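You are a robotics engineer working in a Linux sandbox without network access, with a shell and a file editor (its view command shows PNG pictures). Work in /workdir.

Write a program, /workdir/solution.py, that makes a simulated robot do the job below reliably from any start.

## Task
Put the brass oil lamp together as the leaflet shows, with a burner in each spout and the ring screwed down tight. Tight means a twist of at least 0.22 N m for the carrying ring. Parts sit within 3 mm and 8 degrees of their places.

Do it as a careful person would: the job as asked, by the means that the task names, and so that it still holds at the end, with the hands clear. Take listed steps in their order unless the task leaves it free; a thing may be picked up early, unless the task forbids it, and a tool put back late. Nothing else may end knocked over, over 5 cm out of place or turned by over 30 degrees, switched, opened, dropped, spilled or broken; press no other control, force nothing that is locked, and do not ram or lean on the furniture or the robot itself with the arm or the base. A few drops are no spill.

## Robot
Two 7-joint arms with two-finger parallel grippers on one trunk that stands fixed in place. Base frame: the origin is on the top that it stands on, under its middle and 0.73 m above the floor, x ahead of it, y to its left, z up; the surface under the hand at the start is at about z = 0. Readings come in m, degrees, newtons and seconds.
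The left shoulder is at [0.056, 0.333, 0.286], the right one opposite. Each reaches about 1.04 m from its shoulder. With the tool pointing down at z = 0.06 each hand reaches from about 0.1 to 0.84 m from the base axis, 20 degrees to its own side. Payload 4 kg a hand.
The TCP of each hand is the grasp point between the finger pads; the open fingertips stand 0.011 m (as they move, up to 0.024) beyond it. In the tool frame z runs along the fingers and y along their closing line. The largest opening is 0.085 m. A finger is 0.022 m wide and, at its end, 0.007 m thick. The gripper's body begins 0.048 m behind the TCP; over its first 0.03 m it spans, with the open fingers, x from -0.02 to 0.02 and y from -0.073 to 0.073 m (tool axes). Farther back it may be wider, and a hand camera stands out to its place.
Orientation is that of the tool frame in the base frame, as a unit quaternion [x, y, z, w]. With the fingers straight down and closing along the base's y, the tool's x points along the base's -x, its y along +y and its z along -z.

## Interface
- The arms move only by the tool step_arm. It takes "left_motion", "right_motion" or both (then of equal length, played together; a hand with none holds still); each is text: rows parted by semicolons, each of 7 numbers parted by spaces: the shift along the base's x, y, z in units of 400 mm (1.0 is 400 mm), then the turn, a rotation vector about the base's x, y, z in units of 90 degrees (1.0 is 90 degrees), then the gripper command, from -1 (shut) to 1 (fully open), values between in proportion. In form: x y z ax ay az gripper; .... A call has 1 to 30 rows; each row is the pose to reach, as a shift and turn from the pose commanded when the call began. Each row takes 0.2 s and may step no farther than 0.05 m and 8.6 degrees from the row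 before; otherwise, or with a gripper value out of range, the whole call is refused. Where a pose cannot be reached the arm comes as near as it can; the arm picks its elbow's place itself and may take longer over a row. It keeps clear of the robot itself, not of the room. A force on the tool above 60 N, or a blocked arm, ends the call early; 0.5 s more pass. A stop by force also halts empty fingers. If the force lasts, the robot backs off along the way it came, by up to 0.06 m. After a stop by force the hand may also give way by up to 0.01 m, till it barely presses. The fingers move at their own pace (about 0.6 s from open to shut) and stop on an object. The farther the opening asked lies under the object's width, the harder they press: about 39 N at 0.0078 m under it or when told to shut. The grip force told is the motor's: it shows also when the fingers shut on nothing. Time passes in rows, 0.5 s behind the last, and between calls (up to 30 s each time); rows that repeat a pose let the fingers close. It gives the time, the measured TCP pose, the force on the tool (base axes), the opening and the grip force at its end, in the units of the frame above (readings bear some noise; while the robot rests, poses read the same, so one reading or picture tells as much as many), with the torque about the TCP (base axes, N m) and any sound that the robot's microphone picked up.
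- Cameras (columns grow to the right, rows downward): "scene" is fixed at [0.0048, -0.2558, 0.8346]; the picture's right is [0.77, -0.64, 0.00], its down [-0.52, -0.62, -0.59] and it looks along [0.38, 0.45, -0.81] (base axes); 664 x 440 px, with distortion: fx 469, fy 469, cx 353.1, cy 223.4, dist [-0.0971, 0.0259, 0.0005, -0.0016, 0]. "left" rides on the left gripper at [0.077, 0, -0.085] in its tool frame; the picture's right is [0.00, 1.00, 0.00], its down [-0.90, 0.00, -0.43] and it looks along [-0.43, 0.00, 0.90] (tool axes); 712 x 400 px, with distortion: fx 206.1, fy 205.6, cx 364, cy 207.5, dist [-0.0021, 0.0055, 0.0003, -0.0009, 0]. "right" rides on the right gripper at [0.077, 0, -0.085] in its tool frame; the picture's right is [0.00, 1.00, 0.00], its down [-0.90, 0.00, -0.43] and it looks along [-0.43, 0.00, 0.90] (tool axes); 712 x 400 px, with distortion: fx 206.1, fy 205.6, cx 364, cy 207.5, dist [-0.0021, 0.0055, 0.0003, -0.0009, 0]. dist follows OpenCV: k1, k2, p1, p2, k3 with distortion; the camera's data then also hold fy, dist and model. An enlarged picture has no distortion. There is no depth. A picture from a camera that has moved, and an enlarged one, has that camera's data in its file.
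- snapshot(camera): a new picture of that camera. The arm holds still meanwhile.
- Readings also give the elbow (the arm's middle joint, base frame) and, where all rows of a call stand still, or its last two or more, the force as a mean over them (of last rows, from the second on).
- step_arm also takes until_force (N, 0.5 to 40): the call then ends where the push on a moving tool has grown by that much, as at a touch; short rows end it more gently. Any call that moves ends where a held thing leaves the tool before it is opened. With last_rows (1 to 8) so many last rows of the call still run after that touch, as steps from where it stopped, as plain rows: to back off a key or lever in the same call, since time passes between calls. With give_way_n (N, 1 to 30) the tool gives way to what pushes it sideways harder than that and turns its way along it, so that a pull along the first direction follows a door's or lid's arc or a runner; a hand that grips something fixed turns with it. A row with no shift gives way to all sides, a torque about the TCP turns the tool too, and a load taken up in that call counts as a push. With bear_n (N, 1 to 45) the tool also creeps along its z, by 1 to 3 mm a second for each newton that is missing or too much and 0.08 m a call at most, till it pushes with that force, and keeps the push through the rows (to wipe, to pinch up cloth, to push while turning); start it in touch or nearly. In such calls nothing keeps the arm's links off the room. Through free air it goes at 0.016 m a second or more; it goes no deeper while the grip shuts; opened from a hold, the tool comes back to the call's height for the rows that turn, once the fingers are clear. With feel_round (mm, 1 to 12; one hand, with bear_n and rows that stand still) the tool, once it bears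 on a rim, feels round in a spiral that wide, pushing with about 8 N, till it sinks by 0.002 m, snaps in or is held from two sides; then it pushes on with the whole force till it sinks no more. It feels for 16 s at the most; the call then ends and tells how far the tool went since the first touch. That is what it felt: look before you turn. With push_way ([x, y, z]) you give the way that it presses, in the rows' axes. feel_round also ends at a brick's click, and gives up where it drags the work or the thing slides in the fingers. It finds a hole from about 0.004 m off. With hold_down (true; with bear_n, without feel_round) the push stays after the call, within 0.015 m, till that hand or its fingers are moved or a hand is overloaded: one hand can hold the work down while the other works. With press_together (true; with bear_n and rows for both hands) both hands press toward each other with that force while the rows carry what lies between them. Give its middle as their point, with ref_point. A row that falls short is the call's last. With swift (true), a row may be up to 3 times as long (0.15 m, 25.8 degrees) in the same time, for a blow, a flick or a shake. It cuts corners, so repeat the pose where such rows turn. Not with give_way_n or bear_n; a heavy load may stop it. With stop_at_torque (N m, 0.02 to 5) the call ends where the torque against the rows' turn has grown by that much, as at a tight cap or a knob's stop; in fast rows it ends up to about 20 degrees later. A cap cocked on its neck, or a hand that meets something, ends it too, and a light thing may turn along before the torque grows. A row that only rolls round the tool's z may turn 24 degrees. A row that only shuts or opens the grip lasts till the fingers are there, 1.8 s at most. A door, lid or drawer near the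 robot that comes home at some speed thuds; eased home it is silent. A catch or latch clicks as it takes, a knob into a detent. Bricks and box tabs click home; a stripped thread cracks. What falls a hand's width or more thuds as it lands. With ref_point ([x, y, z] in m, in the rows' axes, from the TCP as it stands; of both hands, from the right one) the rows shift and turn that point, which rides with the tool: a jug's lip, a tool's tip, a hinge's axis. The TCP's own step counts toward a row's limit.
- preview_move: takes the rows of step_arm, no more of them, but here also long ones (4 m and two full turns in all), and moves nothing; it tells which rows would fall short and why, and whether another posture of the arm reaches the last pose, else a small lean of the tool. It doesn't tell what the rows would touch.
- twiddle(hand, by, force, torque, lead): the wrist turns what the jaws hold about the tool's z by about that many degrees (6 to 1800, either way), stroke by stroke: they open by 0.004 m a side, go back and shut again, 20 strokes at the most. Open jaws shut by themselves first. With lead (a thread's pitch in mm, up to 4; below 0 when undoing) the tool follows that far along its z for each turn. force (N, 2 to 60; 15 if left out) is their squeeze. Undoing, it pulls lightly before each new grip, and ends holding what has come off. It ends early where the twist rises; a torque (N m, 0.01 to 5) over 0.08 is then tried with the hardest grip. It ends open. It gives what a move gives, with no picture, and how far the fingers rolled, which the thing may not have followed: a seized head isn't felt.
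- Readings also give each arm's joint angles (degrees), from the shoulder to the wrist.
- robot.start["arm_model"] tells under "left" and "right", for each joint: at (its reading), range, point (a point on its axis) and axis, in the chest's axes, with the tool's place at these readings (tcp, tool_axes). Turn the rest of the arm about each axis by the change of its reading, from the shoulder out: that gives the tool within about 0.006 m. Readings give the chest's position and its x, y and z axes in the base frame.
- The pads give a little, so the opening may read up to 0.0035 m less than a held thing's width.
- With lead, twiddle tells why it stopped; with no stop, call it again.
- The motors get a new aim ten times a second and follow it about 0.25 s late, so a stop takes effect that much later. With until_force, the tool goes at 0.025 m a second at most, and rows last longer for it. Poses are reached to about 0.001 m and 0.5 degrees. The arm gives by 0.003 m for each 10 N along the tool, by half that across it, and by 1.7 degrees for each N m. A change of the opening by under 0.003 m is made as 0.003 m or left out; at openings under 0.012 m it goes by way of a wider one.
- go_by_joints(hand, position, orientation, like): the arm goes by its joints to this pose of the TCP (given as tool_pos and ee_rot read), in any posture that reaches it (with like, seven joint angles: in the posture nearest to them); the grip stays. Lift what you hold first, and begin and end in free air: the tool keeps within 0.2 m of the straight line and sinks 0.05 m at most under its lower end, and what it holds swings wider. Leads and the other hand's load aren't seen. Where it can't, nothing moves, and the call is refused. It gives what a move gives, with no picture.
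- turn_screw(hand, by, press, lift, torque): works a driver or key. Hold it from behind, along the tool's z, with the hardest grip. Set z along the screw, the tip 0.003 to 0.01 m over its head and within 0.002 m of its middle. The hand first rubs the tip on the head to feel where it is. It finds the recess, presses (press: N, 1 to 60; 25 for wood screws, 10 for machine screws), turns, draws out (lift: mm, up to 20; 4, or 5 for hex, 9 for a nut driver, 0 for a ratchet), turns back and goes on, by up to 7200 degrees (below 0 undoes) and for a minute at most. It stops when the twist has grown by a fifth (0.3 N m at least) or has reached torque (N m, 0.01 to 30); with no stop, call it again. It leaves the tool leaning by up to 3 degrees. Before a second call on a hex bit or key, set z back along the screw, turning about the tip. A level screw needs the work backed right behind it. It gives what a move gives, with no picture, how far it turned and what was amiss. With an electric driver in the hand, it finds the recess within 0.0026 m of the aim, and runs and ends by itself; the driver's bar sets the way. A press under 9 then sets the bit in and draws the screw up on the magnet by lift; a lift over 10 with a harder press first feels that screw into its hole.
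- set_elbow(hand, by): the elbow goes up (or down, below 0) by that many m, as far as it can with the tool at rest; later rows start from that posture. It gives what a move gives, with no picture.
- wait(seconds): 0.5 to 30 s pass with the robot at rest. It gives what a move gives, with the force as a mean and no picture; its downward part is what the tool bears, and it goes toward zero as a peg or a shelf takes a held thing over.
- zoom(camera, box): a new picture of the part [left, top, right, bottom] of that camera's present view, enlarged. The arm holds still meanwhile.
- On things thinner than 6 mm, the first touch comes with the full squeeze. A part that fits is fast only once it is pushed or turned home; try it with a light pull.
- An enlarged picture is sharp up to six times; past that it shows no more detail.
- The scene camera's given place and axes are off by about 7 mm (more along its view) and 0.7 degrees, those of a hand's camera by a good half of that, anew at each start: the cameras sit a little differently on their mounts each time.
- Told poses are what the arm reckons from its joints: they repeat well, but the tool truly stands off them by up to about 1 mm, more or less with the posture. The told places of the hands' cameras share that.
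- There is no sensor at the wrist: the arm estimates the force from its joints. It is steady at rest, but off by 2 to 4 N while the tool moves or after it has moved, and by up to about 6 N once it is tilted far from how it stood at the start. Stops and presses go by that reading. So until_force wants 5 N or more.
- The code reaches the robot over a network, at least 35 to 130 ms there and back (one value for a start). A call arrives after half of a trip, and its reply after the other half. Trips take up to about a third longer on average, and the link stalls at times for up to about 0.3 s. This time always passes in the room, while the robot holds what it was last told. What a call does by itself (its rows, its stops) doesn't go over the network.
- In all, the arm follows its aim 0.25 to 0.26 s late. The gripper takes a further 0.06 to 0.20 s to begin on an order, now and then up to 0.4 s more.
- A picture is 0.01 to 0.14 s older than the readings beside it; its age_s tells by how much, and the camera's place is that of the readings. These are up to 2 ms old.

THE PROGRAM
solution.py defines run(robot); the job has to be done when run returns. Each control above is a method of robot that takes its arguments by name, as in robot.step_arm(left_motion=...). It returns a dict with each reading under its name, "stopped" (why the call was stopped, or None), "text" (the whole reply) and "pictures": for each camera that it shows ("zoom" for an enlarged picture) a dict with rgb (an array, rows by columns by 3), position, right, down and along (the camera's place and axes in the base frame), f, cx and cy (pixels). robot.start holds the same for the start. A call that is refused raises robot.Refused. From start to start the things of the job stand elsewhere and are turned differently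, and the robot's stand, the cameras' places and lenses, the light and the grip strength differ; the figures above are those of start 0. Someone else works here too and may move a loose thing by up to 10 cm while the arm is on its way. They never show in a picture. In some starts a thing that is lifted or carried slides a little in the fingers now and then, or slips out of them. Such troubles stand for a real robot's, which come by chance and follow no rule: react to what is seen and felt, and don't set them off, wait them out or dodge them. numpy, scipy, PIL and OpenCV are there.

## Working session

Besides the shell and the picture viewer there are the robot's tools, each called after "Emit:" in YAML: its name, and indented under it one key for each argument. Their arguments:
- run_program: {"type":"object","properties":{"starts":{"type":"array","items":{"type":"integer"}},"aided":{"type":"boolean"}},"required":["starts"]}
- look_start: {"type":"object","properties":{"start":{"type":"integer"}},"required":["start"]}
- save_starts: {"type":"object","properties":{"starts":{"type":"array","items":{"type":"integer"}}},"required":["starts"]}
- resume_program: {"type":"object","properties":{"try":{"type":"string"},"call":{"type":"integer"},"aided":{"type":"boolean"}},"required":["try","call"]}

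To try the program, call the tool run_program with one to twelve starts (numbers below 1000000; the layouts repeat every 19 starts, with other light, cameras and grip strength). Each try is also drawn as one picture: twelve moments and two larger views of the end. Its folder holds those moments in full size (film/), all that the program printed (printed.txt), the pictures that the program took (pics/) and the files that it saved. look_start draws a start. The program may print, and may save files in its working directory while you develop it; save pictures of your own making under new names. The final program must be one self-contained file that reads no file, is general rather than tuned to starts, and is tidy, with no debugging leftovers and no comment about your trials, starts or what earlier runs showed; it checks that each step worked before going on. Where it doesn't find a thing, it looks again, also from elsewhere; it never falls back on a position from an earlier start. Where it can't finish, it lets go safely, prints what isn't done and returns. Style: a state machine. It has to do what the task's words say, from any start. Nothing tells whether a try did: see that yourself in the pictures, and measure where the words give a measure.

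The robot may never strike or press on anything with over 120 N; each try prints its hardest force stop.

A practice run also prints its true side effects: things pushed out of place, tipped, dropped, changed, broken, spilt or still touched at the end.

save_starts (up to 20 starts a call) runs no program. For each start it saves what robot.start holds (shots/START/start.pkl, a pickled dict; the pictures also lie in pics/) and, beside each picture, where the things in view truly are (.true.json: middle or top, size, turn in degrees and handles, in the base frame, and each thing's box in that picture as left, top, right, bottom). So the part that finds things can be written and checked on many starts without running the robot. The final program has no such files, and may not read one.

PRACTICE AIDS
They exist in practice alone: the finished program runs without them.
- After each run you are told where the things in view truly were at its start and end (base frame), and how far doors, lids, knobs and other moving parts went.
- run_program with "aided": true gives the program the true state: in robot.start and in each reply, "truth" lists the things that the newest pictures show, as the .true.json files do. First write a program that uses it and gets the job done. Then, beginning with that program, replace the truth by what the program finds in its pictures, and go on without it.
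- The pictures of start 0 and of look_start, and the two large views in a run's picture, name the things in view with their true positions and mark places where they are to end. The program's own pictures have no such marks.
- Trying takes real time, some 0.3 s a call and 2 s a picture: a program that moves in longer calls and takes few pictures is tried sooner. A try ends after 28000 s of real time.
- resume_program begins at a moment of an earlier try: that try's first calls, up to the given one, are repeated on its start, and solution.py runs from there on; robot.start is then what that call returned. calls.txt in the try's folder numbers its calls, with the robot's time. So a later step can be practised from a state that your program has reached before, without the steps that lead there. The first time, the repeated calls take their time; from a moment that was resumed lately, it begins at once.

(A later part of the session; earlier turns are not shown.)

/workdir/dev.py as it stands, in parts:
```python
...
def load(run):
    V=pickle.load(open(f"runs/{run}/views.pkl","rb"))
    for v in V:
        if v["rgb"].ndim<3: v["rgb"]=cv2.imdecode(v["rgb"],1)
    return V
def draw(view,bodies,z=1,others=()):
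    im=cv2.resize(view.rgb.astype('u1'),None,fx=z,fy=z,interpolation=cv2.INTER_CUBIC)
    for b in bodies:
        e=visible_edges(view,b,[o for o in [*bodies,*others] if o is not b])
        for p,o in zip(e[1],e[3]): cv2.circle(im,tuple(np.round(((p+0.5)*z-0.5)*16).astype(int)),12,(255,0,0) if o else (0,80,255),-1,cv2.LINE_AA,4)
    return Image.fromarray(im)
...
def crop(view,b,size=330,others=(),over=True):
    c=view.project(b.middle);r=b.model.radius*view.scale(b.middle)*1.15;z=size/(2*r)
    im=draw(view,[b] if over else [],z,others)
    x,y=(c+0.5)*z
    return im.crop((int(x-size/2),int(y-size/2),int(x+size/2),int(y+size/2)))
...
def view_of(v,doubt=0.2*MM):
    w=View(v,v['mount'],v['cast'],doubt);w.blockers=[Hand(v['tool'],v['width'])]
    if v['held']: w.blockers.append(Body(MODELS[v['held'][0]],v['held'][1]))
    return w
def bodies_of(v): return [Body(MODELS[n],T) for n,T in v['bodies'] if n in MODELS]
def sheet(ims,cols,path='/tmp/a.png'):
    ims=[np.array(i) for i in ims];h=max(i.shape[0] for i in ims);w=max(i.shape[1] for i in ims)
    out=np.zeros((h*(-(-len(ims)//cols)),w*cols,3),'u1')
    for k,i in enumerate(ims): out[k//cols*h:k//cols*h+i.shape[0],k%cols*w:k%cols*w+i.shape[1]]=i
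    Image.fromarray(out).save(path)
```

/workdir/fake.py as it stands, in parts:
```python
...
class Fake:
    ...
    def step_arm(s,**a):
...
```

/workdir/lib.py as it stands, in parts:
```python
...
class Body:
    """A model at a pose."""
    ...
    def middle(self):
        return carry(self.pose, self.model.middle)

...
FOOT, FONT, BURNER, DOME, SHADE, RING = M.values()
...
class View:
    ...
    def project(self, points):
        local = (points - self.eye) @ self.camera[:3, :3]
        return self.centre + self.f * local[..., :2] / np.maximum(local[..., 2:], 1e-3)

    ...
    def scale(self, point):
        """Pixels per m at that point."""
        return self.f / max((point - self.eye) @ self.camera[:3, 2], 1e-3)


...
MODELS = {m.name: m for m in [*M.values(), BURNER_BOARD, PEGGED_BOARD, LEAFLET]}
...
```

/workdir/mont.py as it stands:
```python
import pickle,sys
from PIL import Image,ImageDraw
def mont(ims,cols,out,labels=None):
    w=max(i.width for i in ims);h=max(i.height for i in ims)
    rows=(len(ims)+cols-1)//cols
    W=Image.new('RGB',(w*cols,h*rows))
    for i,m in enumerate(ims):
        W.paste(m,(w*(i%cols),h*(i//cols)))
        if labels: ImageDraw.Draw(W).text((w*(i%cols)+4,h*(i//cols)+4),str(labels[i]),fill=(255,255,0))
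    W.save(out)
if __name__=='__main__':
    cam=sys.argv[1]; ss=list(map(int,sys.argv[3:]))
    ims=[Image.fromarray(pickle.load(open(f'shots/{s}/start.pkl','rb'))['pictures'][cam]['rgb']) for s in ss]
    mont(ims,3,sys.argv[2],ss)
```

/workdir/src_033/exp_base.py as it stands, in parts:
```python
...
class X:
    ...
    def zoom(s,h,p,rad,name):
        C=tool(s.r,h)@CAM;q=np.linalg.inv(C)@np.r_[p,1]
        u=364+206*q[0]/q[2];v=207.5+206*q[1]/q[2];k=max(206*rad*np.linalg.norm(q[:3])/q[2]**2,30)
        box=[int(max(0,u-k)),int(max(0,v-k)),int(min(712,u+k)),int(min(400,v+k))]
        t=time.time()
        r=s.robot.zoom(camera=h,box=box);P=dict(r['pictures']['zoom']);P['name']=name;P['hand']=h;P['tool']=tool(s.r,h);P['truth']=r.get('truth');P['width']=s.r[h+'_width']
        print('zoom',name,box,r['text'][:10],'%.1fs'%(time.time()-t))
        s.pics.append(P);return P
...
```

Emit:
run_program:
  starts: [7,10,12,0,4,6,8,9]
  aided: true

```text
start 7: the program ran to its end; ended at 891 s after 555 calls; force stops 0; side effects: none; picture: runs/034_start7/film.png
truly, at the start (base frame, m): lamp foot middle [0.36, -0.168, 0.111], turned -168.0 degrees; lamp font middle [0.271, 0.069, 0.039], turned -7.0 degrees; wick burner middle [0.285, -0.308, 0.023], turned -90.0 degrees; wick burner middle [0.136, -0.363, 0.017], turned -3.0 degrees; wick burner middle [0.379, -0.272, 0.017], turned 32.0 degrees; wick burner middle [0.308, -0.497, 0.017], turned 72.0 degrees; font dome middle [0.565, 0.145, 0.016], turned -71.0 degrees; shade holder middle [0.429, -0.432, 0.04], turned 138.0 degrees; carrying ring middle [0.309, -0.375, 0.024], turned -88.0 degrees; lamp leaflet middle [0.606, -0.15, 0.133], turned -90.0 degrees; burner board middle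 [0.385, -0.36, 0.013], turned -90.0 degrees; pegged board middle [0.385, 0.06, 0.013], turned -90.0 degrees
truly, at the end (base frame, m): lamp foot middle [0.36, -0.168, 0.111], turned -168.0 degrees; lamp font middle [0.36, -0.168, 0.123], turned -23.0 degrees; wick burner middle [0.42, -0.194, 0.141], turned -129.0 degrees; wick burner middle [0.299, -0.142, 0.141], turned 142.0 degrees; wick burner middle [0.333, -0.229, 0.141], turned 49.0 degrees; wick burner middle [0.385, -0.108, 0.141], turned -175.0 degrees; font dome middle [0.36, -0.168, 0.166], turned 121.0 degrees; shade holder middle [0.36, -0.168, 0.21], turned 157.0 degrees; carrying ring middle [0.36, -0.168, 0.246], turned 87.0 degrees; lamp leaflet middle [0.606, -0.15, 0.133], turned -90.0 degrees; burner board middle [0.385, -0.36, 0.013], turned -90.0 degrees; pegged board middle [0.385, 0.06, 0.013], turned -90.0 degrees
end t=890 mounted=8 tight=False troubles=['release: the burner does not sit right', 'screw: the right arm did not arrive: out of reach', 'recover: row 2 steps farther than a row can; nothing moved', 'recover: row 2 steps farther than a row can; nothing moved', 'recover: row 2 steps farther than a row can; nothing moved', 'recover: row 2 steps farther than a row can; nothing moved']

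start 10: the program ran to its end; ended at 1377 s after 793 calls; force stops 0; side effects: none; picture: runs/034_start10/film.png
truly, at the start (base frame, m): lamp foot middle [0.405, -0.082, 0.111], turned -88.0 degrees; lamp font middle [0.322, 0.132, 0.039], turned -32.0 degrees; wick burner middle [0.285, -0.208, 0.023], turned -90.0 degrees; wick burner middle [0.18, -0.307, 0.017], turned 128.0 degrees; wick burner middle [0.235, -0.185, 0.008], turned -89.0 degrees; wick burner middle [0.34, -0.26, 0.023], turned -90.0 degrees; font dome middle [0.521, 0.256, 0.028], turned -180.0 degrees; shade holder middle [0.445, -0.26, 0.04], turned -90.0 degrees; carrying ring middle [0.361, -0.349, 0.015], turned -106.0 degrees; lamp leaflet middle [0.606, -0.05, 0.133], turned -90.0 degrees; burner board middle [0.385, -0.26, 0.013], turned -90.0 degrees; pegged board middle [0.385, 0.16, 0.013], turned -90.0 degrees
truly, at the end (base frame, m): lamp foot middle [0.405, -0.081, 0.111], turned -88.0 degrees; lamp font middle [0.404, -0.082, 0.123], turned 9.0 degrees; wick burner middle [0.415, -0.147, 0.141], turned -114.0 degrees; wick burner middle [0.47, -0.071, 0.141], turned 32.0 degrees; wick burner middle [0.394, -0.017, 0.141], turned -14.0 degrees; wick burner middle [0.34, -0.092, 0.141], turned -60.0 degrees; font dome middle [0.405, -0.081, 0.166], turned 113.0 degrees; shade holder middle [0.405, -0.081, 0.21], turned -81.0 degrees; carrying ring middle [0.405, -0.081, 0.241], turned 145.0 degrees
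end t=1376 mounted=8 tight=True troubles=['insert: the burner stuck above its seat', 'set_down: the shade holder had to be put down', 'screw: the right arm did not arrive: out of reach', 'screw: the right arm did not arrive: out of reach']

start 12: the program ran to its end; ended at 1022 s after 574 calls; force stops 0; side effects: none; picture: runs/034_start12/film.png
truly, at the start (base frame, m): lamp foot middle [0.397, 0.125, 0.111], turned 12.0 degrees; lamp font middle [0.337, 0.358, 0.039], turned 108.0 degrees; wick burner middle [0.293, 0.002, 0.008], turned 12.0 degrees; wick burner middle [0.205, -0.174, 0.017], turned 19.0 degrees; wick burner middle [0.34, -0.058, 0.023], turned -90.0 degrees; wick burner middle [0.34, -0.11, 0.023], turned -90.0 degrees; font dome middle [0.47, 0.31, 0.036], turned -90.0 degrees; shade holder middle [0.419, -0.212, 0.029], turned -28.0 degrees; carrying ring middle [0.305, -0.248, 0.008], turned -40.0 degrees; pegged board middle [0.385, 0.31, 0.013], turned -90.0 degrees; lamp leaflet middle [0.606, 0.1, 0.133], turned -90.0 degrees; burner board middle [0.385, -0.11, 0.013], turned -90.0 degrees
truly, at the end (base frame, m): lamp foot middle [0.397, 0.125, 0.111], turned 12.0 degrees; lamp font middle [0.397, 0.125, 0.123], turned -37.0 degrees; wick burner middle [0.45, 0.086, 0.141], turned 0.0 degrees; wick burner middle [0.358, 0.073, 0.141], turned -53.0 degrees; wick burner middle [0.344, 0.165, 0.141], turned -67.0 degrees; wick burner middle [0.436, 0.178, 0.141], turned -54.0 degrees; font dome middle [0.398, 0.125, 0.166], turned -115.0 degrees; shade holder middle [0.397, 0.125, 0.21], turned 143.0 degrees; carrying ring middle [0.397, 0.125, 0.241], turned -13.0 degrees
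end t=1021 mounted=8 tight=True troubles=['screw: the right arm did not arrive: out of reach']

start 0: the program ran to its end; ended at 1378 s after 821 calls; force stops 0; side effects: none; picture: runs/034_start0/film.png
truly, at the start (base frame, m): lamp foot middle [0.395, 0.141, 0.111], turned -68.0 degrees; lamp font middle [0.315, 0.383, 0.039], turned -50.0 degrees; wick burner middle [0.387, 0.028, 0.017], turned -94.0 degrees; wick burner middle [0.167, -0.033, 0.017], turned 49.0 degrees; wick burner middle [0.34, -0.008, 0.023], turned -90.0 degrees; wick burner middle [0.34, -0.06, 0.023], turned -90.0 degrees; font dome middle [0.503, 0.41, 0.036], turned 105.0 degrees; shade holder middle [0.395, -0.09, 0.04], turned 93.0 degrees; carrying ring middle [0.301, -0.157, 0.013], turned 84.0 degrees; burner board middle [0.385, -0.06, 0.013], turned -90.0 degrees; pegged board middle [0.385, 0.36, 0.013], turned -90.0 degrees; lamp leaflet middle [0.606, 0.15, 0.133], turned -90.0 degrees
truly, at the end (base frame, m): lamp foot middle [0.396, 0.141, 0.111], turned -69.0 degrees; lamp font middle [0.396, 0.141, 0.123], turned -149.0 degrees; wick burner middle [0.452, 0.176, 0.141], turned -83.0 degrees; wick burner middle [0.361, 0.198, 0.141], turned 90.0 degrees; wick burner middle [0.339, 0.107, 0.141], turned -66.0 degrees; wick burner middle [0.43, 0.086, 0.141], turned -107.0 degrees; font dome middle [0.395, 0.141, 0.166], turned 34.0 degrees; shade holder middle [0.395, 0.141, 0.21], turned 121.0 degrees; carrying ring middle [0.396, 0.141, 0.241], turned -13.0 degrees
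end t=1377 mounted=8 tight=True troubles=['release: the burner does not sit right', 'plan: no way to grip the burner', 'plan: no way to grip the burner', 'insert: a part slipped out of the right hand', 'screw: the right arm did not arrive: out of reach']

start 4: the program ran to its end; ended at 864 s after 492 calls; force stops 0; side effects: none; picture: runs/034_start4/film.png
truly, at the start (base frame, m): lamp foot middle [0.312, 0.102, 0.111], turned -128.0 degrees; lamp font middle [0.25, 0.383, 0.039], turned 117.0 degrees; wick burner middle [0.204, -0.022, 0.017], turned 11.0 degrees; wick burner middle [0.106, -0.075, 0.017], turned 173.0 degrees; wick burner middle [0.29, -0.058, 0.023], turned -90.0 degrees; wick burner middle [0.319, -0.256, 0.017], turned -53.0 degrees; font dome middle [0.42, 0.31, 0.036], turned -90.0 degrees; shade holder middle [0.417, -0.231, 0.021], turned -6.0 degrees; carrying ring middle [0.285, -0.178, 0.024], turned 151.0 degrees; lamp leaflet middle [0.556, 0.1, 0.133], turned -90.0 degrees; pegged board middle [0.335, 0.31, 0.013], turned -90.0 degrees; burner board middle [0.335, -0.11, 0.013], turned -90.0 degrees
truly, at the end (base frame, m): lamp foot middle [0.311, 0.102, 0.111], turned -128.0 degrees; lamp font middle [0.311, 0.103, 0.123], turned 1.0 degrees; wick burner middle [0.246, 0.102, 0.141], turned 25.0 degrees; wick burner middle [0.311, 0.169, 0.141], turned -131.0 degrees; wick burner middle [0.312, 0.037, 0.141], turned -48.0 degrees; wick burner middle [0.377, 0.104, 0.141], turned -46.0 degrees; font dome middle [0.312, 0.102, 0.166], turned -122.0 degrees; shade holder middle [0.311, 0.102, 0.21], turned -179.0 degrees; carrying ring middle [0.311, 0.102, 0.241], turned -16.0 degrees
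end t=863 mounted=8 tight=True troubles=['screw: the right arm did not arrive: out of reach']

start 6: the program ran to its end; ended at 1528 s after 885 calls; force stops 0; side effects: none; picture: runs/034_start6/film.png
truly, at the start (base frame, m): lamp foot middle [0.378, 0.158, 0.111], turned 112.0 degrees; lamp font middle [0.368, 0.395, 0.039], turned -166.0 degrees; wick burner middle [0.28, 0.028, 0.017], turned 25.0 degrees; wick burner middle [0.224, -0.098, 0.017], turned -157.0 degrees; wick burner middle [0.336, 0.051, 0.008], turned 177.0 degrees; wick burner middle [0.34, -0.06, 0.023], turned -90.0 degrees; font dome middle [0.529, 0.427, 0.028], turned 58.0 degrees; shade holder middle [0.322, -0.177, 0.024], turned -178.0 degrees; carrying ring middle [0.389, -0.062, 0.024], turned -154.0 degrees; pegged board middle [0.385, 0.36, 0.013], turned -90.0 degrees; burner board middle [0.385, -0.06, 0.013], turned -90.0 degrees; lamp leaflet middle [0.606, 0.15, 0.133], turned -90.0 degrees
truly, at the end (base frame, m): lamp foot middle [0.379, 0.159, 0.111], turned 111.0 degrees; lamp font middle [0.379, 0.159, 0.123], turned 163.0 degrees; wick burner middle [0.315, 0.178, 0.141], turned 28.0 degrees; wick burner middle [0.398, 0.222, 0.141], turned 73.0 degrees; wick burner middle [0.442, 0.14, 0.141], turned -177.0 degrees; wick burner middle [0.359, 0.096, 0.141], turned -94.0 degrees; font dome middle [0.379, 0.158, 0.166], turned 14.0 degrees; shade holder middle [0.379, 0.158, 0.21], turned 170.0 degrees; carrying ring middle [0.379, 0.159, 0.241], turned -10.0 degrees
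end t=1527 mounted=8 tight=True troubles=['insert: the dome stuck above its seat', 'set_down: the dome had to be put down', 'screw: the right arm did not arrive: out of reach']

start 8: the program ran to its end; ended at 959 s after 539 calls; force stops 0; side effects: none; picture: runs/034_start8/film.png
truly, at the start (base frame, m): lamp foot middle [0.379, -0.13, 0.111], turned 112.0 degrees; lamp font middle [0.296, 0.099, 0.039], turned -127.0 degrees; wick burner middle [0.285, -0.308, 0.023], turned -90.0 degrees; wick burner middle [0.173, -0.368, 0.017], turned 58.0 degrees; wick burner middle [0.281, -0.259, 0.008], turned 1.0 degrees; wick burner middle [0.343, -0.524, 0.017], turned 140.0 degrees; font dome middle [0.502, 0.118, 0.036], turned -119.0 degrees; shade holder middle [0.486, -0.472, 0.022], turned -133.0 degrees; carrying ring middle [0.309, -0.364, 0.024], turned 111.0 degrees; burner board middle [0.385, -0.36, 0.013], turned -90.0 degrees; lamp leaflet middle [0.606, -0.15, 0.133], turned -90.0 degrees; pegged board middle [0.385, 0.06, 0.013], turned -90.0 degrees
truly, at the end (base frame, m): lamp foot middle [0.379, -0.13, 0.111], turned 112.0 degrees; lamp font middle [0.379, -0.13, 0.123], turned -84.0 degrees; wick burner middle [0.385, -0.195, 0.141], turned -125.0 degrees; wick burner middle [0.445, -0.124, 0.141], turned -161.0 degrees; wick burner middle [0.313, -0.136, 0.141], turned 93.0 degrees; wick burner middle [0.372, -0.064, 0.141], turned -123.0 degrees; font dome middle [0.379, -0.13, 0.166], turned -143.0 degrees; shade holder middle [0.379, -0.13, 0.21], turned -174.0 degrees; carrying ring middle [0.379, -0.13, 0.241], turned -49.0 degrees
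end t=958 mounted=8 tight=True troubles=['release: the burner does not sit right', 'screw: the right arm did not arrive: out of reach']

start 9: the program ran to its end; ended at 1206 s after 772 calls; force stops 0; side effects: none; picture: runs/034_start9/film.png
truly, at the start (base frame, m): lamp foot middle [0.319, 0.1, 0.111], turned -60.0 degrees; lamp font middle [0.269, 0.377, 0.039], turned 125.0 degrees; wick burner middle [0.231, -0.058, 0.023], turned -90.0 degrees; wick burner middle [0.15, -0.06, 0.017], turned -65.0 degrees; wick burner middle [0.312, 0.018, 0.008], turned -14.0 degrees; wick burner middle [0.321, -0.255, 0.017], turned 173.0 degrees; font dome middle [0.416, 0.31, 0.036], turned -90.0 degrees; shade holder middle [0.418, -0.205, 0.031], turned 38.0 degrees; carrying ring middle [0.374, -0.105, 0.024], turned -151.0 degrees; burner board middle [0.331, -0.11, 0.013], turned -90.0 degrees; lamp leaflet middle [0.552, 0.1, 0.133], turned -90.0 degrees; pegged board middle [0.33, 0.31, 0.013], turned -90.0 degrees
truly, at the end (base frame, m): lamp foot middle [0.319, 0.1, 0.111], turned -60.0 degrees; lamp font middle [0.319, 0.101, 0.123], turned 156.0 degrees; wick burner middle [0.379, 0.074, 0.141], turned -130.0 degrees; wick burner middle [0.292, 0.041, 0.141], turned 103.0 degrees; wick burner middle [0.259, 0.128, 0.141], turned 73.0 degrees; wick burner middle [0.346, 0.161, 0.141], turned -100.0 degrees; font dome middle [0.382, 0.499, 0.016], turned -45.0 degrees; shade holder middle [0.418, -0.205, 0.031], turned 38.0 degrees; carrying ring middle [0.374, -0.105, 0.024], turned -151.0 degrees
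end t=1206 mounted=5 tight=False troubles=['insert: the font stuck above its seat', 'release: the burner does not sit right', 'aim: a part slipped out of the left hand', 'insert: the dome stuck above its seat', 'set_down: the dome had to be put down', 'aim: a part slipped out of the left hand']
```

```bash
cd /workdir && for n in 4 7; do echo "#### $n"; grep -B9 -A3 -E "TROUBLE the right arm did not arrive" runs/034_start$n/log.txt | sed 's/np.float64//g; s/  */ /g' | cut -c1-190 ; done; tail -14 runs/034_start7/log.txt | cut -c1-150
```

```text
#### 4
 646.4 803 387 refit foot 0.94 0.96 [-0.98 0.45 -1.05] 0.1 deg
 646.4 803 387 lamp [-0.76 0.41 -1.05] 0.0 deg
 646.4 804 388 in hand ring 0.95 [ 0.17 -0.1 0.09] mm [0.12 0.4 0.06] deg 0.008
 646.4 804 388 == INSERT
 653.8 817 391 stopped: touch [310.96 101.79 282.21] [ 2.1 -0.6 0.3] 0.008
 653.8 817 391 lower -2.0 -> 5.6 [ 0.89 -0.05] [ 2.1 -0.6 0.3] [0.33 0.11 0.05]
 653.8 817 391 == SCREW
 656.6 825 392 turned 70 total 70 z 281.9 wrist -60 [ 2.8 -3.2 13.2] [0.16 0.08 0.15] 0.008
 656.6 825 392 == SCREW
 659.7 828 394 TROUBLE the right arm did not arrive: out of reach
 659.7 828 394 == RECOVER
 664.0 831 396 == SURVEY
 668.6 834 397 travel right 17 0 0.2 [ 28. -12. 26. 95. 5. 95. -2.] miss 1 None
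#### 7
 875.5 1148 540 wiggle [-1.16 0.72 13.12] [2.8 3. 3.5]
 876.5 1151 541 wiggle [-1.28 0.67 13.12] [1.6 2.8 3.1]
 877.4 1154 542 wiggle [-0.68 0.53 13.02] [0.9 3.5 2.6]
 878.4 1157 543 wiggle [-0.7 0.51 12.82] [0.5 3.9 0.3]
 881.7 1167 545 stopped: touch [ 360.59 -169.12 282.32] [-0.4 5.9 1.5] 0.0077
 881.7 1167 545 lower -2.0 -> 6.4 [-0.24 1.06] [-0.4 5.9 1.5] [-0.08 0. 0.17]
 881.7 1167 545 == SCREW
 884.4 1175 546 turned 70 total 70 z 281.8 wrist -50 [-3.2 4.8 10.8] [-0.26 -0.21 0.1 ] 0.0081
 884.4 1175 546 == SCREW
 888.2 1180 548 TROUBLE the right arm did not arrive: out of reach
 888.2 1180 548 == RECOVER
 890.8 1182 550 TROUBLE row 2 steps farther than a row can; nothing moved
 890.8 1182 550 == RECOVER
 881.7 1167 545 == SCREW
 884.4 1175 546    turned 70  total 70 z 281.8 wrist -50 [-3.2  4.8 10.8] [-0.26 -0.21  0.1 ] 0.0081
 884.4 1175 546 == SCREW
 888.2 1180 548 TROUBLE the right arm did not arrive: out of reach
 888.2 1180 548 == RECOVER
 890.8 1182 550 TROUBLE row 2 steps farther than a row can; nothing moved
 890.8 1182 550 == RECOVER
 890.8 1182 551 TROUBLE row 2 steps farther than a row can; nothing moved
 890.8 1182 551 == RECOVER
 890.8 1182 552 TROUBLE row 2 steps farther than a row can; nothing moved
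 890.8 1182 552 == RECOVER
 890.8 1182 553 TROUBLE row 2 steps farther than a row can; nothing moved
 890.8 1182 553 == GIVE_UP
Not done: the ring is not screwed down tight. Last trouble, in recover: row 2 steps farther than a row can; nothing moved.
```

```bash
cd /workdir && for n in 7 0 8 9; do echo "#### $n"; grep -B12 -E "TROUBLE the burner does not sit" runs/034_start$n/log.txt | grep -v -E "stopped: touch|== " | sed 's/np.float64//g; s/  */ /g' | cut -c1-150 ; grep -A40 -E "TROUBLE the burner does not sit" runs/034_start$n/log.txt | grep -E "on lamp\? burner|found" | head -6 | sed 's/  */ /g'| cut -c1-110; done
```

```text
#### 7
 371.6 465 232 seat cost 0.4 [ 333.39 -230.32 124.42]
 376.7 472 235 travel right 11 3 0.1 [-30. 19. -27. 118. -22. 61. 130.] miss 1 None
 385.5 484 241 refit font 0.88 0.92 [ 0.26 1.11 -0.53] 0.3 deg
 385.5 484 241 lamp [ 0.22 1.06 -0.88] -0.0 deg
 385.5 485 242 in hand burner 1.00 [-0.01 0.05 0.03] mm [-0.05 -0.21 -0.03] deg 0.0155
 393.8 494 246 lower -5.0 -> -0.4 [-0.19 -0.15] [1.4 0.4 1.5] [-0.13 0.22 -0.09]
 397.5 498 249 refit font 0.92 0.93 [-0.03 0.07 -0.01] 0.2 deg
 397.5 498 249 lamp [-0.03 0.07 -0.01] -0.1 deg
 397.5 498 249 seated burner 0.49 [ 0.05 -1.41 0.11] 0.0 deg
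 397.5 498 249 TROUBLE the burner does not sit right
 440.5 541 280 on lamp? burner 0.74 0.89 [ 385.64 -108.41 123.2 ] 67
 440.5 541 280 on lamp? burner 0.87 0.87 [ 298.71 -142.43 123.06] 157
 440.5 541 280 on lamp? burner 0.87 0.91 [ 333.16 -229.62 122.94] -113
 440.5 541 280 on lamp? burner 0.33 0.40 [ 420.86 -194.94 123.09] -23
#### 0
 241.6 312 158 seat cost 0.3 [428.47 83.31 124.32]
 247.0 319 161 travel left 5 3 0.0 [ 64. 26. 5. 106. 40. 59. -118.] miss 1 None
 256.1 333 167 refit font 0.87 0.94 [0.11 0.04 0.06] 0.1 deg
 256.1 333 167 lamp [ 0.14 0.03 -0.1 ] 0.0 deg
 256.1 335 168 slip? 0.83 0.89 shown 0.4
 256.1 335 168 in hand burner 0.89 [ 0.02 -0.08 0.01] mm [0. 0.15 0. ] deg 0.0157
 265.5 345 172 lower -5.0 -> -3.9 [ 0.23 -0.36] [ 0.2 -0.8 3.9] [0.11 0.23 0.1 ]
 269.4 351 175 refit font 0.87 0.83 [-0.07 0. -0.01] 0.3 deg
 269.4 351 175 lamp [-0.07 0. -0.01] 0.0 deg
 269.4 351 175 seated burner 0.39 [-1.54 -0.98 -0.69] 0.1 deg
 269.4 351 175 TROUBLE the burner does not sit right
 307.3 393 206 on lamp? burner 0.16 0.06 [429.64 82.79 124.95] -60
 307.3 393 206 on lamp? burner 0.12 0.14 [452.93 173.9 124.99] 30
 307.3 393 206 on lamp? burner 0.12 0.03 [361.77 198.36 124.86] 120
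 307.3 393 206 on lamp? burner 0.24 0.13 [338.17 106.9 125.18] -150
 307.3 395 206 found shade holder [422.37 -78.54 39.38] 0
 307.3 398 206 found burner [443.03 32.85 8.42] 89
#### 8
 440.3 542 257 seat cost 0.5 [ 384.93 -196.69 124.78]
 446.3 549 260 travel right 14 3 0.1 [-19. 22. -17. 114. -30. 59. 125.] miss 1 None
 455.1 561 266 refit font 0.95 0.90 [-0.82 1.21 -0.14] 0.2 deg
 455.1 561 266 lamp [-0.65 1.2 -0.31] 0.1 deg
 455.1 562 267 in hand burner 0.97 [-0.07 -0.07 -0.03] mm [-0. -0.14 -0. ] deg 0.0152
 463.6 572 271 lower -5.0 -> -1.3 [ 0.03 -0.13] [ 0.3 0.7 -1.7] [0.43 0.17 0.05]
 467.4 576 274 refit font 0.91 0.90 [-0.07 -0.18 -0.01] 0.2 deg
 467.4 576 274 lamp [-0.07 -0.18 -0.01] 0.1 deg
 467.4 576 274 seated burner 0.49 [-0.15 -1.04 0.03] 0.2 deg
 467.4 576 274 TROUBLE the burner does not sit right
 508.6 617 305 on lamp? burner 0.85 0.92 [372.49 -63.57 122.45] 96
 508.6 617 305 on lamp? burner 0.88 0.92 [ 313.87 -136.66 122.17] -174
 508.6 617 305 on lamp? burner 0.88 0.93 [ 386.67 -195.22 122.22] -84
 508.6 617 305 on lamp? burner 0.82 0.93 [ 445.65 -122.76 122.51] 6
#### 9
 659.6 899 412 travel right 25 3 1.1 [ 85. 47. 38. 64. -13. 79. -98.] miss 2 None
 667.7 910 418 refit font 0.83 0.79 [ 1.92 -0.32 0.84] 0.5 deg
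 667.7 910 418 lamp [ 1.88 -0.19 0.24] 0.1 deg
 667.7 911 419 slip? 0.79 1.00 shown 0.5
 667.7 911 419 in hand burner 1.00 [0.98 0.13 0.84] mm [-0.2 0.56 -0.05] deg 0.0151
 675.8 920 423 lower -5.0 -> 2.3 [-0.12 0.29] [0.1 0.6 4.4] [-0.21 0.14 0.07]
 679.5 924 426 refit font 0.80 0.77 [-0.14 -0.16 0. ] 0.7 deg
 679.5 924 426 lamp [-0.14 -0.16 0. ] 0.7 deg
 679.5 924 426 seated burner 0.38 [ 0.86 -0.2 0.3 ] 0.1 deg
 679.5 924 426 TROUBLE the burner does not sit right
 713.5 958 456 on lamp? burner 0.88 0.90 [258.41 126.15 125.06] 156
 713.5 958 456 on lamp? burner 0.82 0.90 [292.88 39.21 125.07] -114
 713.5 958 456 on lamp? burner 0.93 0.91 [379.6 73.38 124.88] -24
 713.5 958 456 on lamp? burner 0.85 0.88 [345.72 160.83 125.07] 67
```

```bash
cd /workdir && for n in 9 6 10; do echo "#### $n"; grep -E "wiggle|lower|TROUBLE|in hand|slip\?|  lamp |== INSERT|seated" runs/034_start$n/log.txt | sed 's/np.float64//g; s/  */ /g' | awk '/wiggle/{c++; if(c%12!=1) next} !/wiggle/{if(c) print "   (" c " wiggles)"; c=0} {print}' | grep -B16 -E "stuck|put down" | cut -c1-130; done
```

```text
#### 9
 161.8 206 82 lower 100.0 -> 100.3 [0.23 0.28] [-0.6 0.7 -2.3] [-0.16 0.03 -0.02]
 163.1 209 83 lower 4.0 -> 95.2 [0.31 0.04] [-1.8 -0.6 -2.4] [ 0.05 -0.1 0.01]
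 164.1 210 84 wiggle [ 0.31 -0.03 95.23] [-3.7 0.6 0.2]
 175.4 228 96 wiggle [ 0.21 -0.03 95.23] [-2.6 -0.3 3.7]
   (17 wiggles)
 182.1 239 102 lower 4.0 -> 70.3 [-0.99 0.17] [ 1.4 1.3 -1.8] [-0.13 0.15 0.03]
 183.1 241 103 wiggle [-1.01 0.31 70.34] [0.5 1.6 0.1]
   (3 wiggles)
 189.6 250 107 lower 4.0 -> 4.4 [-0.81 -0.29] [-0.4 0.4 -1.9] [-0.01 -0.07 0.09]
 190.9 252 108 lower -5.0 -> 4.4 [-0.77 -0.25] [-0.2 0.2 -4.1] [-0.03 -0.05 0.09]
 191.8 253 109 wiggle [-0.71 -0.29 4.44] [-0.3 0.2 -1.9]
 203.2 276 121 wiggle [-0.64 -0.36 4.45] [-1.3 0.2 2.4]
 214.6 294 133 wiggle [-0.94 -0.09 4.45] [3.7 0.7 1.8]
 225.9 313 145 wiggle [-0.89 -0.16 4.46] [1.7 4. 3.4]
 237.3 334 157 wiggle [-1.01 0.04 4.46] [-0.9 2. 3.1]
   (56 wiggles)
 250.3 357 165 TROUBLE the font stuck above its seat
--
 834.6 1083 534 lower -5.0 -> 3.6 [ 0.28 -0.74] [ 0.1 -0.3 -1.9] [-0.09 0. 0.13]
 861.1 1108 550 slip? 0.77 0.89 shown 0.5
 861.1 1108 550 in hand dome 0.89 [-0.51 0.07 -0.27] mm [0.01 2.03 0.01] deg 0.0221
 880.9 1134 558 lamp [ 0.49 0.69 -0. ] 0.0 deg
 880.9 1135 559 in hand dome 0.99 [-0.06 -0.55 -0.18] mm [ 0.01 -0.84 0.01] deg 0.0221
 880.9 1135 559 == INSERT
 886.7 1141 562 lower 64.0 -> 64.2 [-0.45 -0.18] [ 0.8 -0.1 -0.8] [-0.05 0.02 0.02]
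 888.6 1143 563 lower 54.0 -> 54.1 [-0.85 -0.48] [1.7 0.1 0.1] [ 0.01 0.05 -0.06]
 891.8 1149 564 lower 4.0 -> 5.9 [-0.41 -0.49] [ 0.6 -1.3 4.5] [-0.19 -0.01 0.11]
 893.0 1151 565 lower -5.0 -> 5.8 [-0.49 -0.53] [ 1.4 -0.9 0.3] [-0.17 0.07 0.06]
 893.9 1153 566 wiggle [-0.43 -0.46 5.75] [-0.1 -2.2 3.1]
 905.3 1180 578 wiggle [-0.3 -0.4 5.68] [-0.4 -1.8 5.9]
 916.7 1208 590 wiggle [-0.34 -0.38 5.69] [ 3. -4.8 5.5]
 928.0 1240 602 wiggle [-0.55 -0.65 5.51] [2.3 1.1 5.6]
 939.4 1271 614 wiggle [-0.35 -0.21 5.53] [-0.3 0.2 5.9]
   (56 wiggles)
 950.6 1301 622 TROUBLE the dome stuck above its seat
 987.6 1352 652 lamp [-0.59 -0.24 -0.26] 0.0 deg
1012.3 1379 658 TROUBLE the dome had to be put down
#### 6
 613.9 754 338 wiggle [ 1.37 0.41 66.82] [-2.2 -1.1 5.9]
 626.2 779 350 wiggle [ 1.43 0.3 66.85] [ 1.7 -2. 3.3]
 638.7 802 362 wiggle [ 0.72 -0.53 64.12] [-1.6 0.8 0.5]
   (37 wiggles)
 641.9 809 364 lower 54.0 -> 58.3 [ 0.84 -0.53] [1.1 0.2 0.5] [-0.22 0.13 0.14]
 642.9 811 365 wiggle [ 0.84 -0.53 58.03] [0.6 0.1 0.1]
   (2 wiggles)
 645.7 816 368 lower 54.0 -> 53.9 [ 0.74 -0.53] [-0.3 -0.4 0.2] [-0.18 0.11 0.15]
 649.0 821 369 lower 4.0 -> 5.6 [ 1.26 -0.7 ] [-0.1 -0.9 3.2] [0.12 0.01 0.26]
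 650.5 824 370 lower -5.0 -> 5.1 [ 1.34 -0.73] [-0.5 0.2 1.2] [-0.07 -0.08 0.25]
 651.5 826 371 wiggle [ 1.71 -0.81 5.03] [-0.3 0.9 2.3]
 663.8 858 383 wiggle [ 1.61 -1.11 5.13] [-2.7 -1.3 5.1]
 676.1 890 395 wiggle [ 1.37 -0.56 5.15] [1.5 1.8 4.2]
 688.4 925 407 wiggle [ 1.19 -1.34 4.84] [-0.2 2.5 4.4]
 700.7 957 419 wiggle [ 1.12 -1.16 4.84] [-2. 1.7 5.4]
   (56 wiggles)
 712.5 989 427 TROUBLE the dome stuck above its seat
 753.4 1050 457 lamp [-2.01 0.89 -0.12] 0.0 deg
 781.0 1082 463 TROUBLE the dome had to be put down
#### 10
 361.6 434 209 == INSERT
 370.6 443 213 lower -5.0 -> -0.8 [0.57 0.26] [ 0.9 -0.2 1.8] [-0.02 0.33 0.08]
 374.4 447 216 lamp [ 0.08 0.15 -0.01] 0.4 deg
 374.4 447 216 seated burner 0.93 [-0.07 0.16 -0.08] 0.0 deg
 412.8 484 237 in hand burner 0.93 [ 0.75 -0.42 0.68] mm [-0.09 -0.14 -0.09] deg 0.0152
 429.1 506 246 lamp [ 0.64 -0.99 -0.06] -0.4 deg
 429.1 507 247 slip? 0.88 1.00 shown 1.5
 429.1 507 247 in hand burner 1.00 [-0.7 -0.14 -0.69] mm [ 0.02 -0.89 0.02] deg 0.0152
 429.1 507 247 == INSERT
 434.3 514 249 lower -5.0 -> 4.1 [0.13 0.82] [0.6 1.9 0.5] [ 0. -0.05 0.17]
 435.3 515 250 wiggle [0.23 0.52 3.99] [-0.7 2.4 1.9]
 447.4 535 262 wiggle [0.12 0.1 3.52] [-0.8 0.7 3.1]
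 459.7 554 274 wiggle [-0.93 1.3 3.32] [1.7 0. 1.7]
 471.7 573 286 wiggle [-0.33 -2. 3.32] [1.8 1.5 3.4]
 483.7 591 298 wiggle [0.08 0.45 3.1 ] [0.3 0.4 4. ]
   (56 wiggles)
 492.6 607 306 TROUBLE the burner stuck above its seat
--
 618.7 764 378 == INSERT
 627.8 774 382 lower 64.0 -> 64.2 [-0.6 0.39] [ 0.3 -1.2 1.2] [0.26 0.17 0.32]
 629.6 777 383 lower 54.0 -> 61.6 [-0.6 0.29] [ 0.4 -1.2 2.4] [0.28 0.06 0.27]
 630.6 780 384 wiggle [-0.6 0.19 61.65] [ 0.1 -0.9 4.3]
 642.8 807 396 wiggle [-0.47 -0.04 61.63] [-1.5 -0.5 6.2]
 654.8 833 408 wiggle [-0.7 0.06 61.64] [ 2.2 -1.2 5.6]
   (32 wiggles)
 664.0 855 417 lower 54.0 -> 54.4 [-0.19 0.77] [ 1.4 -3.7 2.6] [ 0.03 -0.05 0.18]
 667.2 864 418 lower 4.0 -> 3.9 [-0.27 0.56] [ 2. -3.7 1.3] [0.01 0.03 0.17]
 669.1 869 419 lower -5.0 -> 0.0 [-0.19 0.74] [ 3.2 -3.2 1.7] [0.19 0.14 0.27]
 672.9 873 422 seated dome 0.82 [-0.15 0.77 -0.01] 0.1 deg
 709.6 908 442 slip? 0.78 0.79 shown 0.3
 709.6 908 442 in hand shade holder 0.79 [-0.5 -0.32 -0.3 ] mm [ 0.02 0.21 -0.02] deg 0.0248
 725.7 928 449 lamp [-1.63 -0.82 0.74] 0.0 deg
 725.7 932 450 slip? 0.42 0.57 shown 2.5
 725.7 932 450 in hand shade holder 0.42 [ 0.15 -0.2 0.23] mm [-0.02 1.2 0.13] deg 0.0248
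 745.4 953 456 TROUBLE the shade holder had to be put down
```

```bash
cd /workdir && awk '$1>628 && $1<665' runs/034_start10/log.txt | grep wiggle | sed 's/  */ /g' | cut -d' ' -f6- | tr '\n' ';'; echo; echo; for n in 0 4 6 7 8 9 10 12; do echo -n "$n: "; grep -E "wiggle|lower" runs/034_start$n/log.txt | awk '/wiggle/{c++} /lower/{if(c) printf "%s(%d) ", h, c; c=0; h=$7} END{print ""}'; done
```

```text
[-0.6 0.19 61.65] [ 0.1 -0.9 4.3];[-0.59 0.19 61.64] [-2.1 0.2 6.4];[-0.6 0.19 61.65] [-0.1 -0.4 6.2];[-0.62 0.21 61.55] [ 1.4 -1.8 5.5];[-0.6 0.11 61.64] [ 0.2 -0.7 6. ];[-0.5 0.07 61.65] [-1.5 1. 6.4];[-0.5 0.09 61.65] [-0.3 -0.2 6. ];[-0.52 0.13 61.55] [ 0.1 -2. 5.7];[-0.62 0.11 61.55] [ 1.1 -1.6 5.6];[-0.6 0.09 61.55] [-0.1 -0.3 6.2];[-0.5 0.02 61.64] [0.1 0.9 6. ];[-0.49 -0.06 61.63] [-0.6 0.3 6.2];[-0.47 -0.04 61.63] [-1.5 -0.5 6.2];[-0.45 -0.04 61.62] [-2.4 -1.2 6.1];[-0.49 0.06 61.63] [-0.3 -2.1 5.6];[-0.5 -0.04 61.54] [ 1.7 -0.8 5.7];[-0.62 -0.06 61.55] [ 2.6 -0.1 5.8];[-0.68 0.02 61.64] [0.6 0.5 6.4];[-0.59 -0.06 61.63] [-0.4 0. 6.5];[-0.56 -0.08 61.62] [-2.6 0.6 6.5];[-0.47 -0.06 61.63] [-1.5 -0.6 6.1];[-0.5 -0.12 61.64] [ 0.8 -1.6 5.6];[-0.62 0.08 61.65] [ 2.1 -2.8 5.2];[-0.72 0.08 61.55] [ 3.4 -2.6 5.1];[-0.7 0.06 61.64] [ 2.2 -1.2 5.6];[-0.69 0.04 61.63] [ 0.1 -0.6 6.2];[-0.6 -0. 61.64] [-0.8 1.2 6.7];[-0.17 -0.9 61.73] [-2.1 1.3 6.5];[-0.19 -0.88 61.73] [-0.5 -0.4 6.3];[-0.19 -0.84 61.73] [ 0.2 -2.6 5.6];[-0.6 -0.2 61.84] [ 1.3 -3.8 4.7];[-0.2 0.99 59.84] [ 1.7 -4.3 2.2];

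0: 106.5(17) 70.7(21) 75.8(2) 62.0(56) 20.6(1) 13.2(6) 
4: 107.4(20) 21.0(4) 11.2(4) 
6: 81.4(8) 73.8(20) 66.9(37) 58.3(2) 5.1(56) 60.7(2) 21.6(2) 14.6(46) 
7: 122.3(4) 107.4(36) 61.6(13) 20.6(4) 13.9(49) 
8: 121.5(2) 107.5(8) 74.4(9) 50.9(11) 18.8(2) 
9: 95.2(17) 70.3(3) 4.4(56) 108.4(19) 97.0(3) 5.8(56) 
10: 9.2(3) 4.1(56) 61.6(32) 21.5(14) 
12: 106.1(17) 95.4(21) 61.3(28) 44.7(2) 20.5(11) 
```

```bash
cd /workdir && cat > /tmp/v1.py <<'E'
from dev import *
import sys
ims=[]
for run,t in [('034_start7',397.5),('034_start0',256.1),('034_start0',269.4),('034_start8',467.4),('034_start9',679.5),('034_start10',725.7)]:
    V=load(run);v=[v for v in V if abs(v['time']-t)<0.3][-1];w=view_of(v)
    B=bodies_of(v)
    if v['held']: b=Body(MODELS[v['held'][0]],v['held'][1]);w.blockers.pop()
    else: b=[b for b in B if b.model is BURNER and b.middle[2]>0.1];b=min(b,key=lambda b:np.linalg.norm(b.middle-v['tool'][:3,3]))
    c=w.project(b.middle);r=max(b.model.radius*1.1,0.035)*w.scale(b.middle);z=420/(2*r)
    im=draw(w,[b],z,[o for o in B if o is not b]);x,y=(c+.5)*z
    ims.append(im.crop((int(x-210),int(y-210),int(x+210),int(y+210))))
sheet(ims,3)
E
python3 /tmp/v1.py
```

```text
(no output)
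```

View /tmp/a.png

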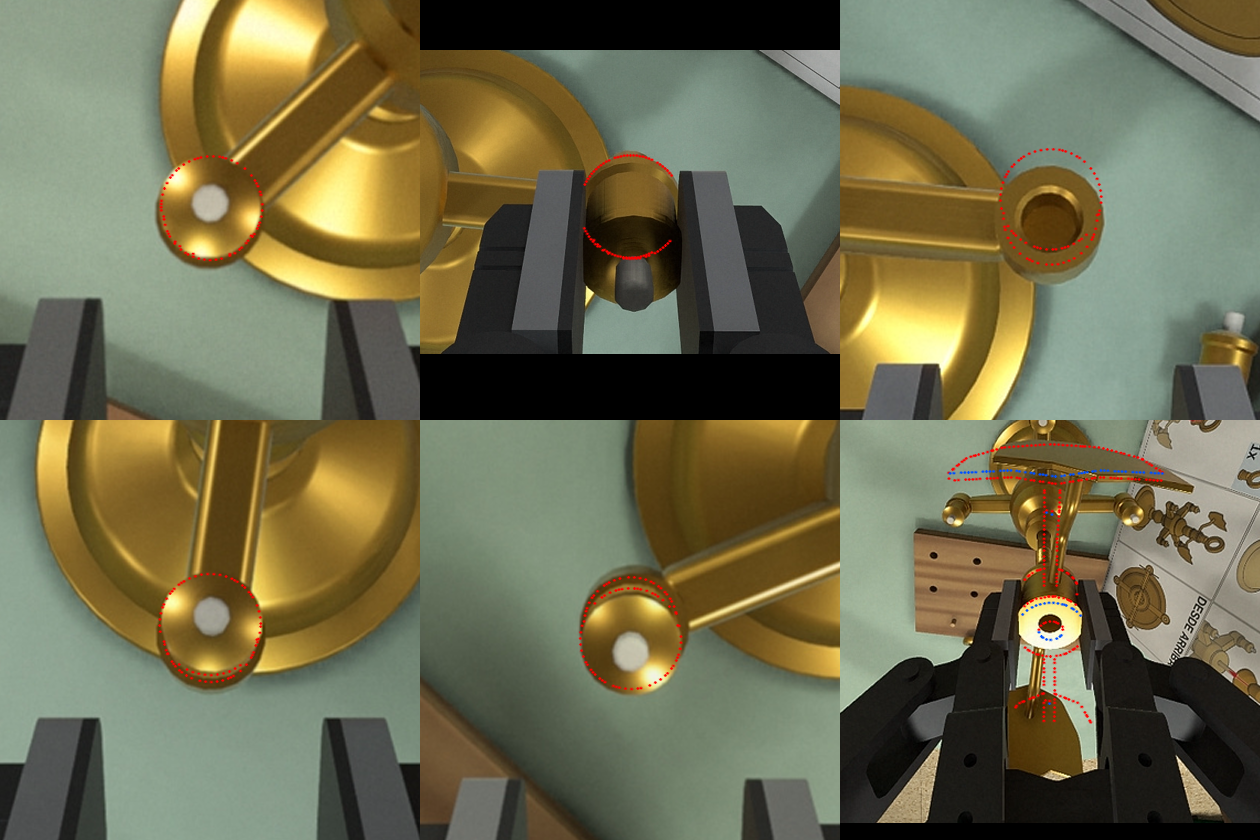

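```bash
cd /workdir && sed -n '168,176p' runs/034_start0/calls.txt; awk '$1>255 && $1<270' runs/034_start0/log.txt | cut -c1-170; cat > src/x5.py <<'E'

def run(robot):
    np.set_printoptions(precision=2, suppress=True, linewidth=200)
    def show(tag):
        r = robot.zoom(camera="left", box=[214, 130, 514, 300]); w = robot.wait(seconds=0.5)
        cv2.imwrite(f"x_{tag}.png", r["pictures"]["zoom"]["rgb"][..., ::-1])
        print(tag, w["time_s"], w["left_tool_pos"], w["left_contact_force"], w["left_width"])
        for t in r["truth"]:
            if t["name"] in ("lamp font", "lamp foot") or (t["name"] == "wick burner" and abs(t["centre"][0] - 0.43) < 0.03): print("   ", t["name"], t["centre"], t["tilt"], t["yaw"])
    show("a")
    g = 2 * 0.0257 / 0.085 - 1
    robot.step_arm(left_motion=f"0 0 0 0 0 0 {g}; 0 0 0 0 0 0 {g}")
    show("b")
    robot.step_arm(left_motion=f"0 0 0.02 0 0 0 {g}; 0 0 0.05 0 0 0 {g}; 0 0 0.05 0 0 0 {g}")
    show("c")
E
cat lib.py src/x5.py > solution.py
```

```text
168 256.7 s zoom
169 259.4 s step_arm
170 260.8 s step_arm
171 262.4 s step_arm
172 265.5 s step_arm
173 266.7 s step_arm
174 269.4 s step_arm
175 269.4 s zoom
176 272.3 s step_arm
 256.1  333 167    refit font 0.87 0.94 [0.11 0.04 0.06] 0.1 deg
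 256.1  333 167       lamp [ 0.14  0.03 -0.1 ] 0.0 deg
 256.1  335 168    slip? 0.83 0.89 shown 0.4
 256.1  335 168    in hand burner 0.89 [ 0.02 -0.08  0.01] mm [0.   0.15 0.  ] deg 0.0157
 256.1  335 168 == INSERT
 265.5  345 172    lower -5.0 -> -3.9 [ 0.23 -0.36] [ 0.2 -0.8  3.9] [0.11 0.23 0.1 ]
 265.5  345 172 == RELEASE
 269.4  351 175    refit font 0.87 0.83 [-0.07  0.   -0.01] 0.3 deg
 269.4  351 175       lamp [-0.07  0.   -0.01] 0.0 deg
 269.4  351 175    seated burner 0.39 [-1.54 -0.98 -0.69] 0.1 deg
 269.4  351 175 TROUBLE the burner does not sit right
 269.4  351 175 == RECOVER
```

Emit:
resume_program:
  try: "034_start0"
  call: 172
  aided: true

```text
start 0: the program ran to its end; ended at 272 s after 8 calls; force stops 0; side effects: none; picture: runs/035_start0/film.png
truly, at the start (base frame, m): lamp foot middle [0.395, 0.141, 0.111], turned -68.0 degrees; lamp font middle [0.315, 0.383, 0.039], turned -50.0 degrees; wick burner middle [0.387, 0.028, 0.017], turned -94.0 degrees; wick burner middle [0.167, -0.033, 0.017], turned 49.0 degrees; wick burner middle [0.34, -0.008, 0.023], turned -90.0 degrees; wick burner middle [0.34, -0.06, 0.023], turned -90.0 degrees; font dome middle [0.503, 0.41, 0.036], turned 105.0 degrees; shade holder middle [0.395, -0.09, 0.04], turned 93.0 degrees; carrying ring middle [0.301, -0.157, 0.013], turned 84.0 degrees; burner board middle [0.385, -0.06, 0.013], turned -90.0 degrees; pegged board middle [0.385, 0.36, 0.013], turned -90.0 degrees; lamp leaflet middle [0.606, 0.15, 0.133], turned -90.0 degrees
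truly, at the end (base frame, m): lamp foot middle [0.395, 0.141, 0.111], turned -68.0 degrees; lamp font middle [0.395, 0.141, 0.123], turned -150.0 degrees; wick burner middle [0.387, 0.028, 0.017], turned -94.0 degrees; wick burner middle [0.167, -0.033, 0.017], turned 49.0 degrees; wick burner middle [0.34, -0.008, 0.023], turned -90.0 degrees; wick burner middle [0.23, -0.028, 0.008], turned -59.0 degrees; font dome middle [0.503, 0.41, 0.036], turned 105.0 degrees; shade holder middle [0.422, -0.076, 0.04], turned 93.0 degrees; carrying ring middle [0.301, -0.157, 0.013], turned 83.0 degrees; lamp leaflet middle [0.606, 0.15, 0.133], turned -90.0 degrees; burner board middle [0.385, -0.06, 0.013], turned -90.0 degrees; pegged board middle [0.385, 0.36, 0.013], turned -90.0 degrees
a 266.7 [0.4153, 0.0743, 0.1664] [0.0, -0.5, 4.3] 0.0157
    lamp foot [0.395, 0.141, 0.111] 0 -68.0
    lamp font [0.396, 0.141, 0.123] 1 -150.0
    wick burner [0.427, 0.082, 0.148] 37 -85.0
b 269.2 [0.4155, 0.0745, 0.1653] [-0.3, -1.0, 1.0] 0.0259
    lamp foot [0.395, 0.141, 0.111] 0 -68.0
    lamp font [0.395, 0.141, 0.123] 0 -150.0
c 271.5 [0.4152, 0.0741, 0.1848] [-0.4, -2.0, -0.8] 0.0259
    lamp foot [0.395, 0.141, 0.111] 0 -68.0
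    lamp font [0.395, 0.141, 0.123] 0 -150.0
```

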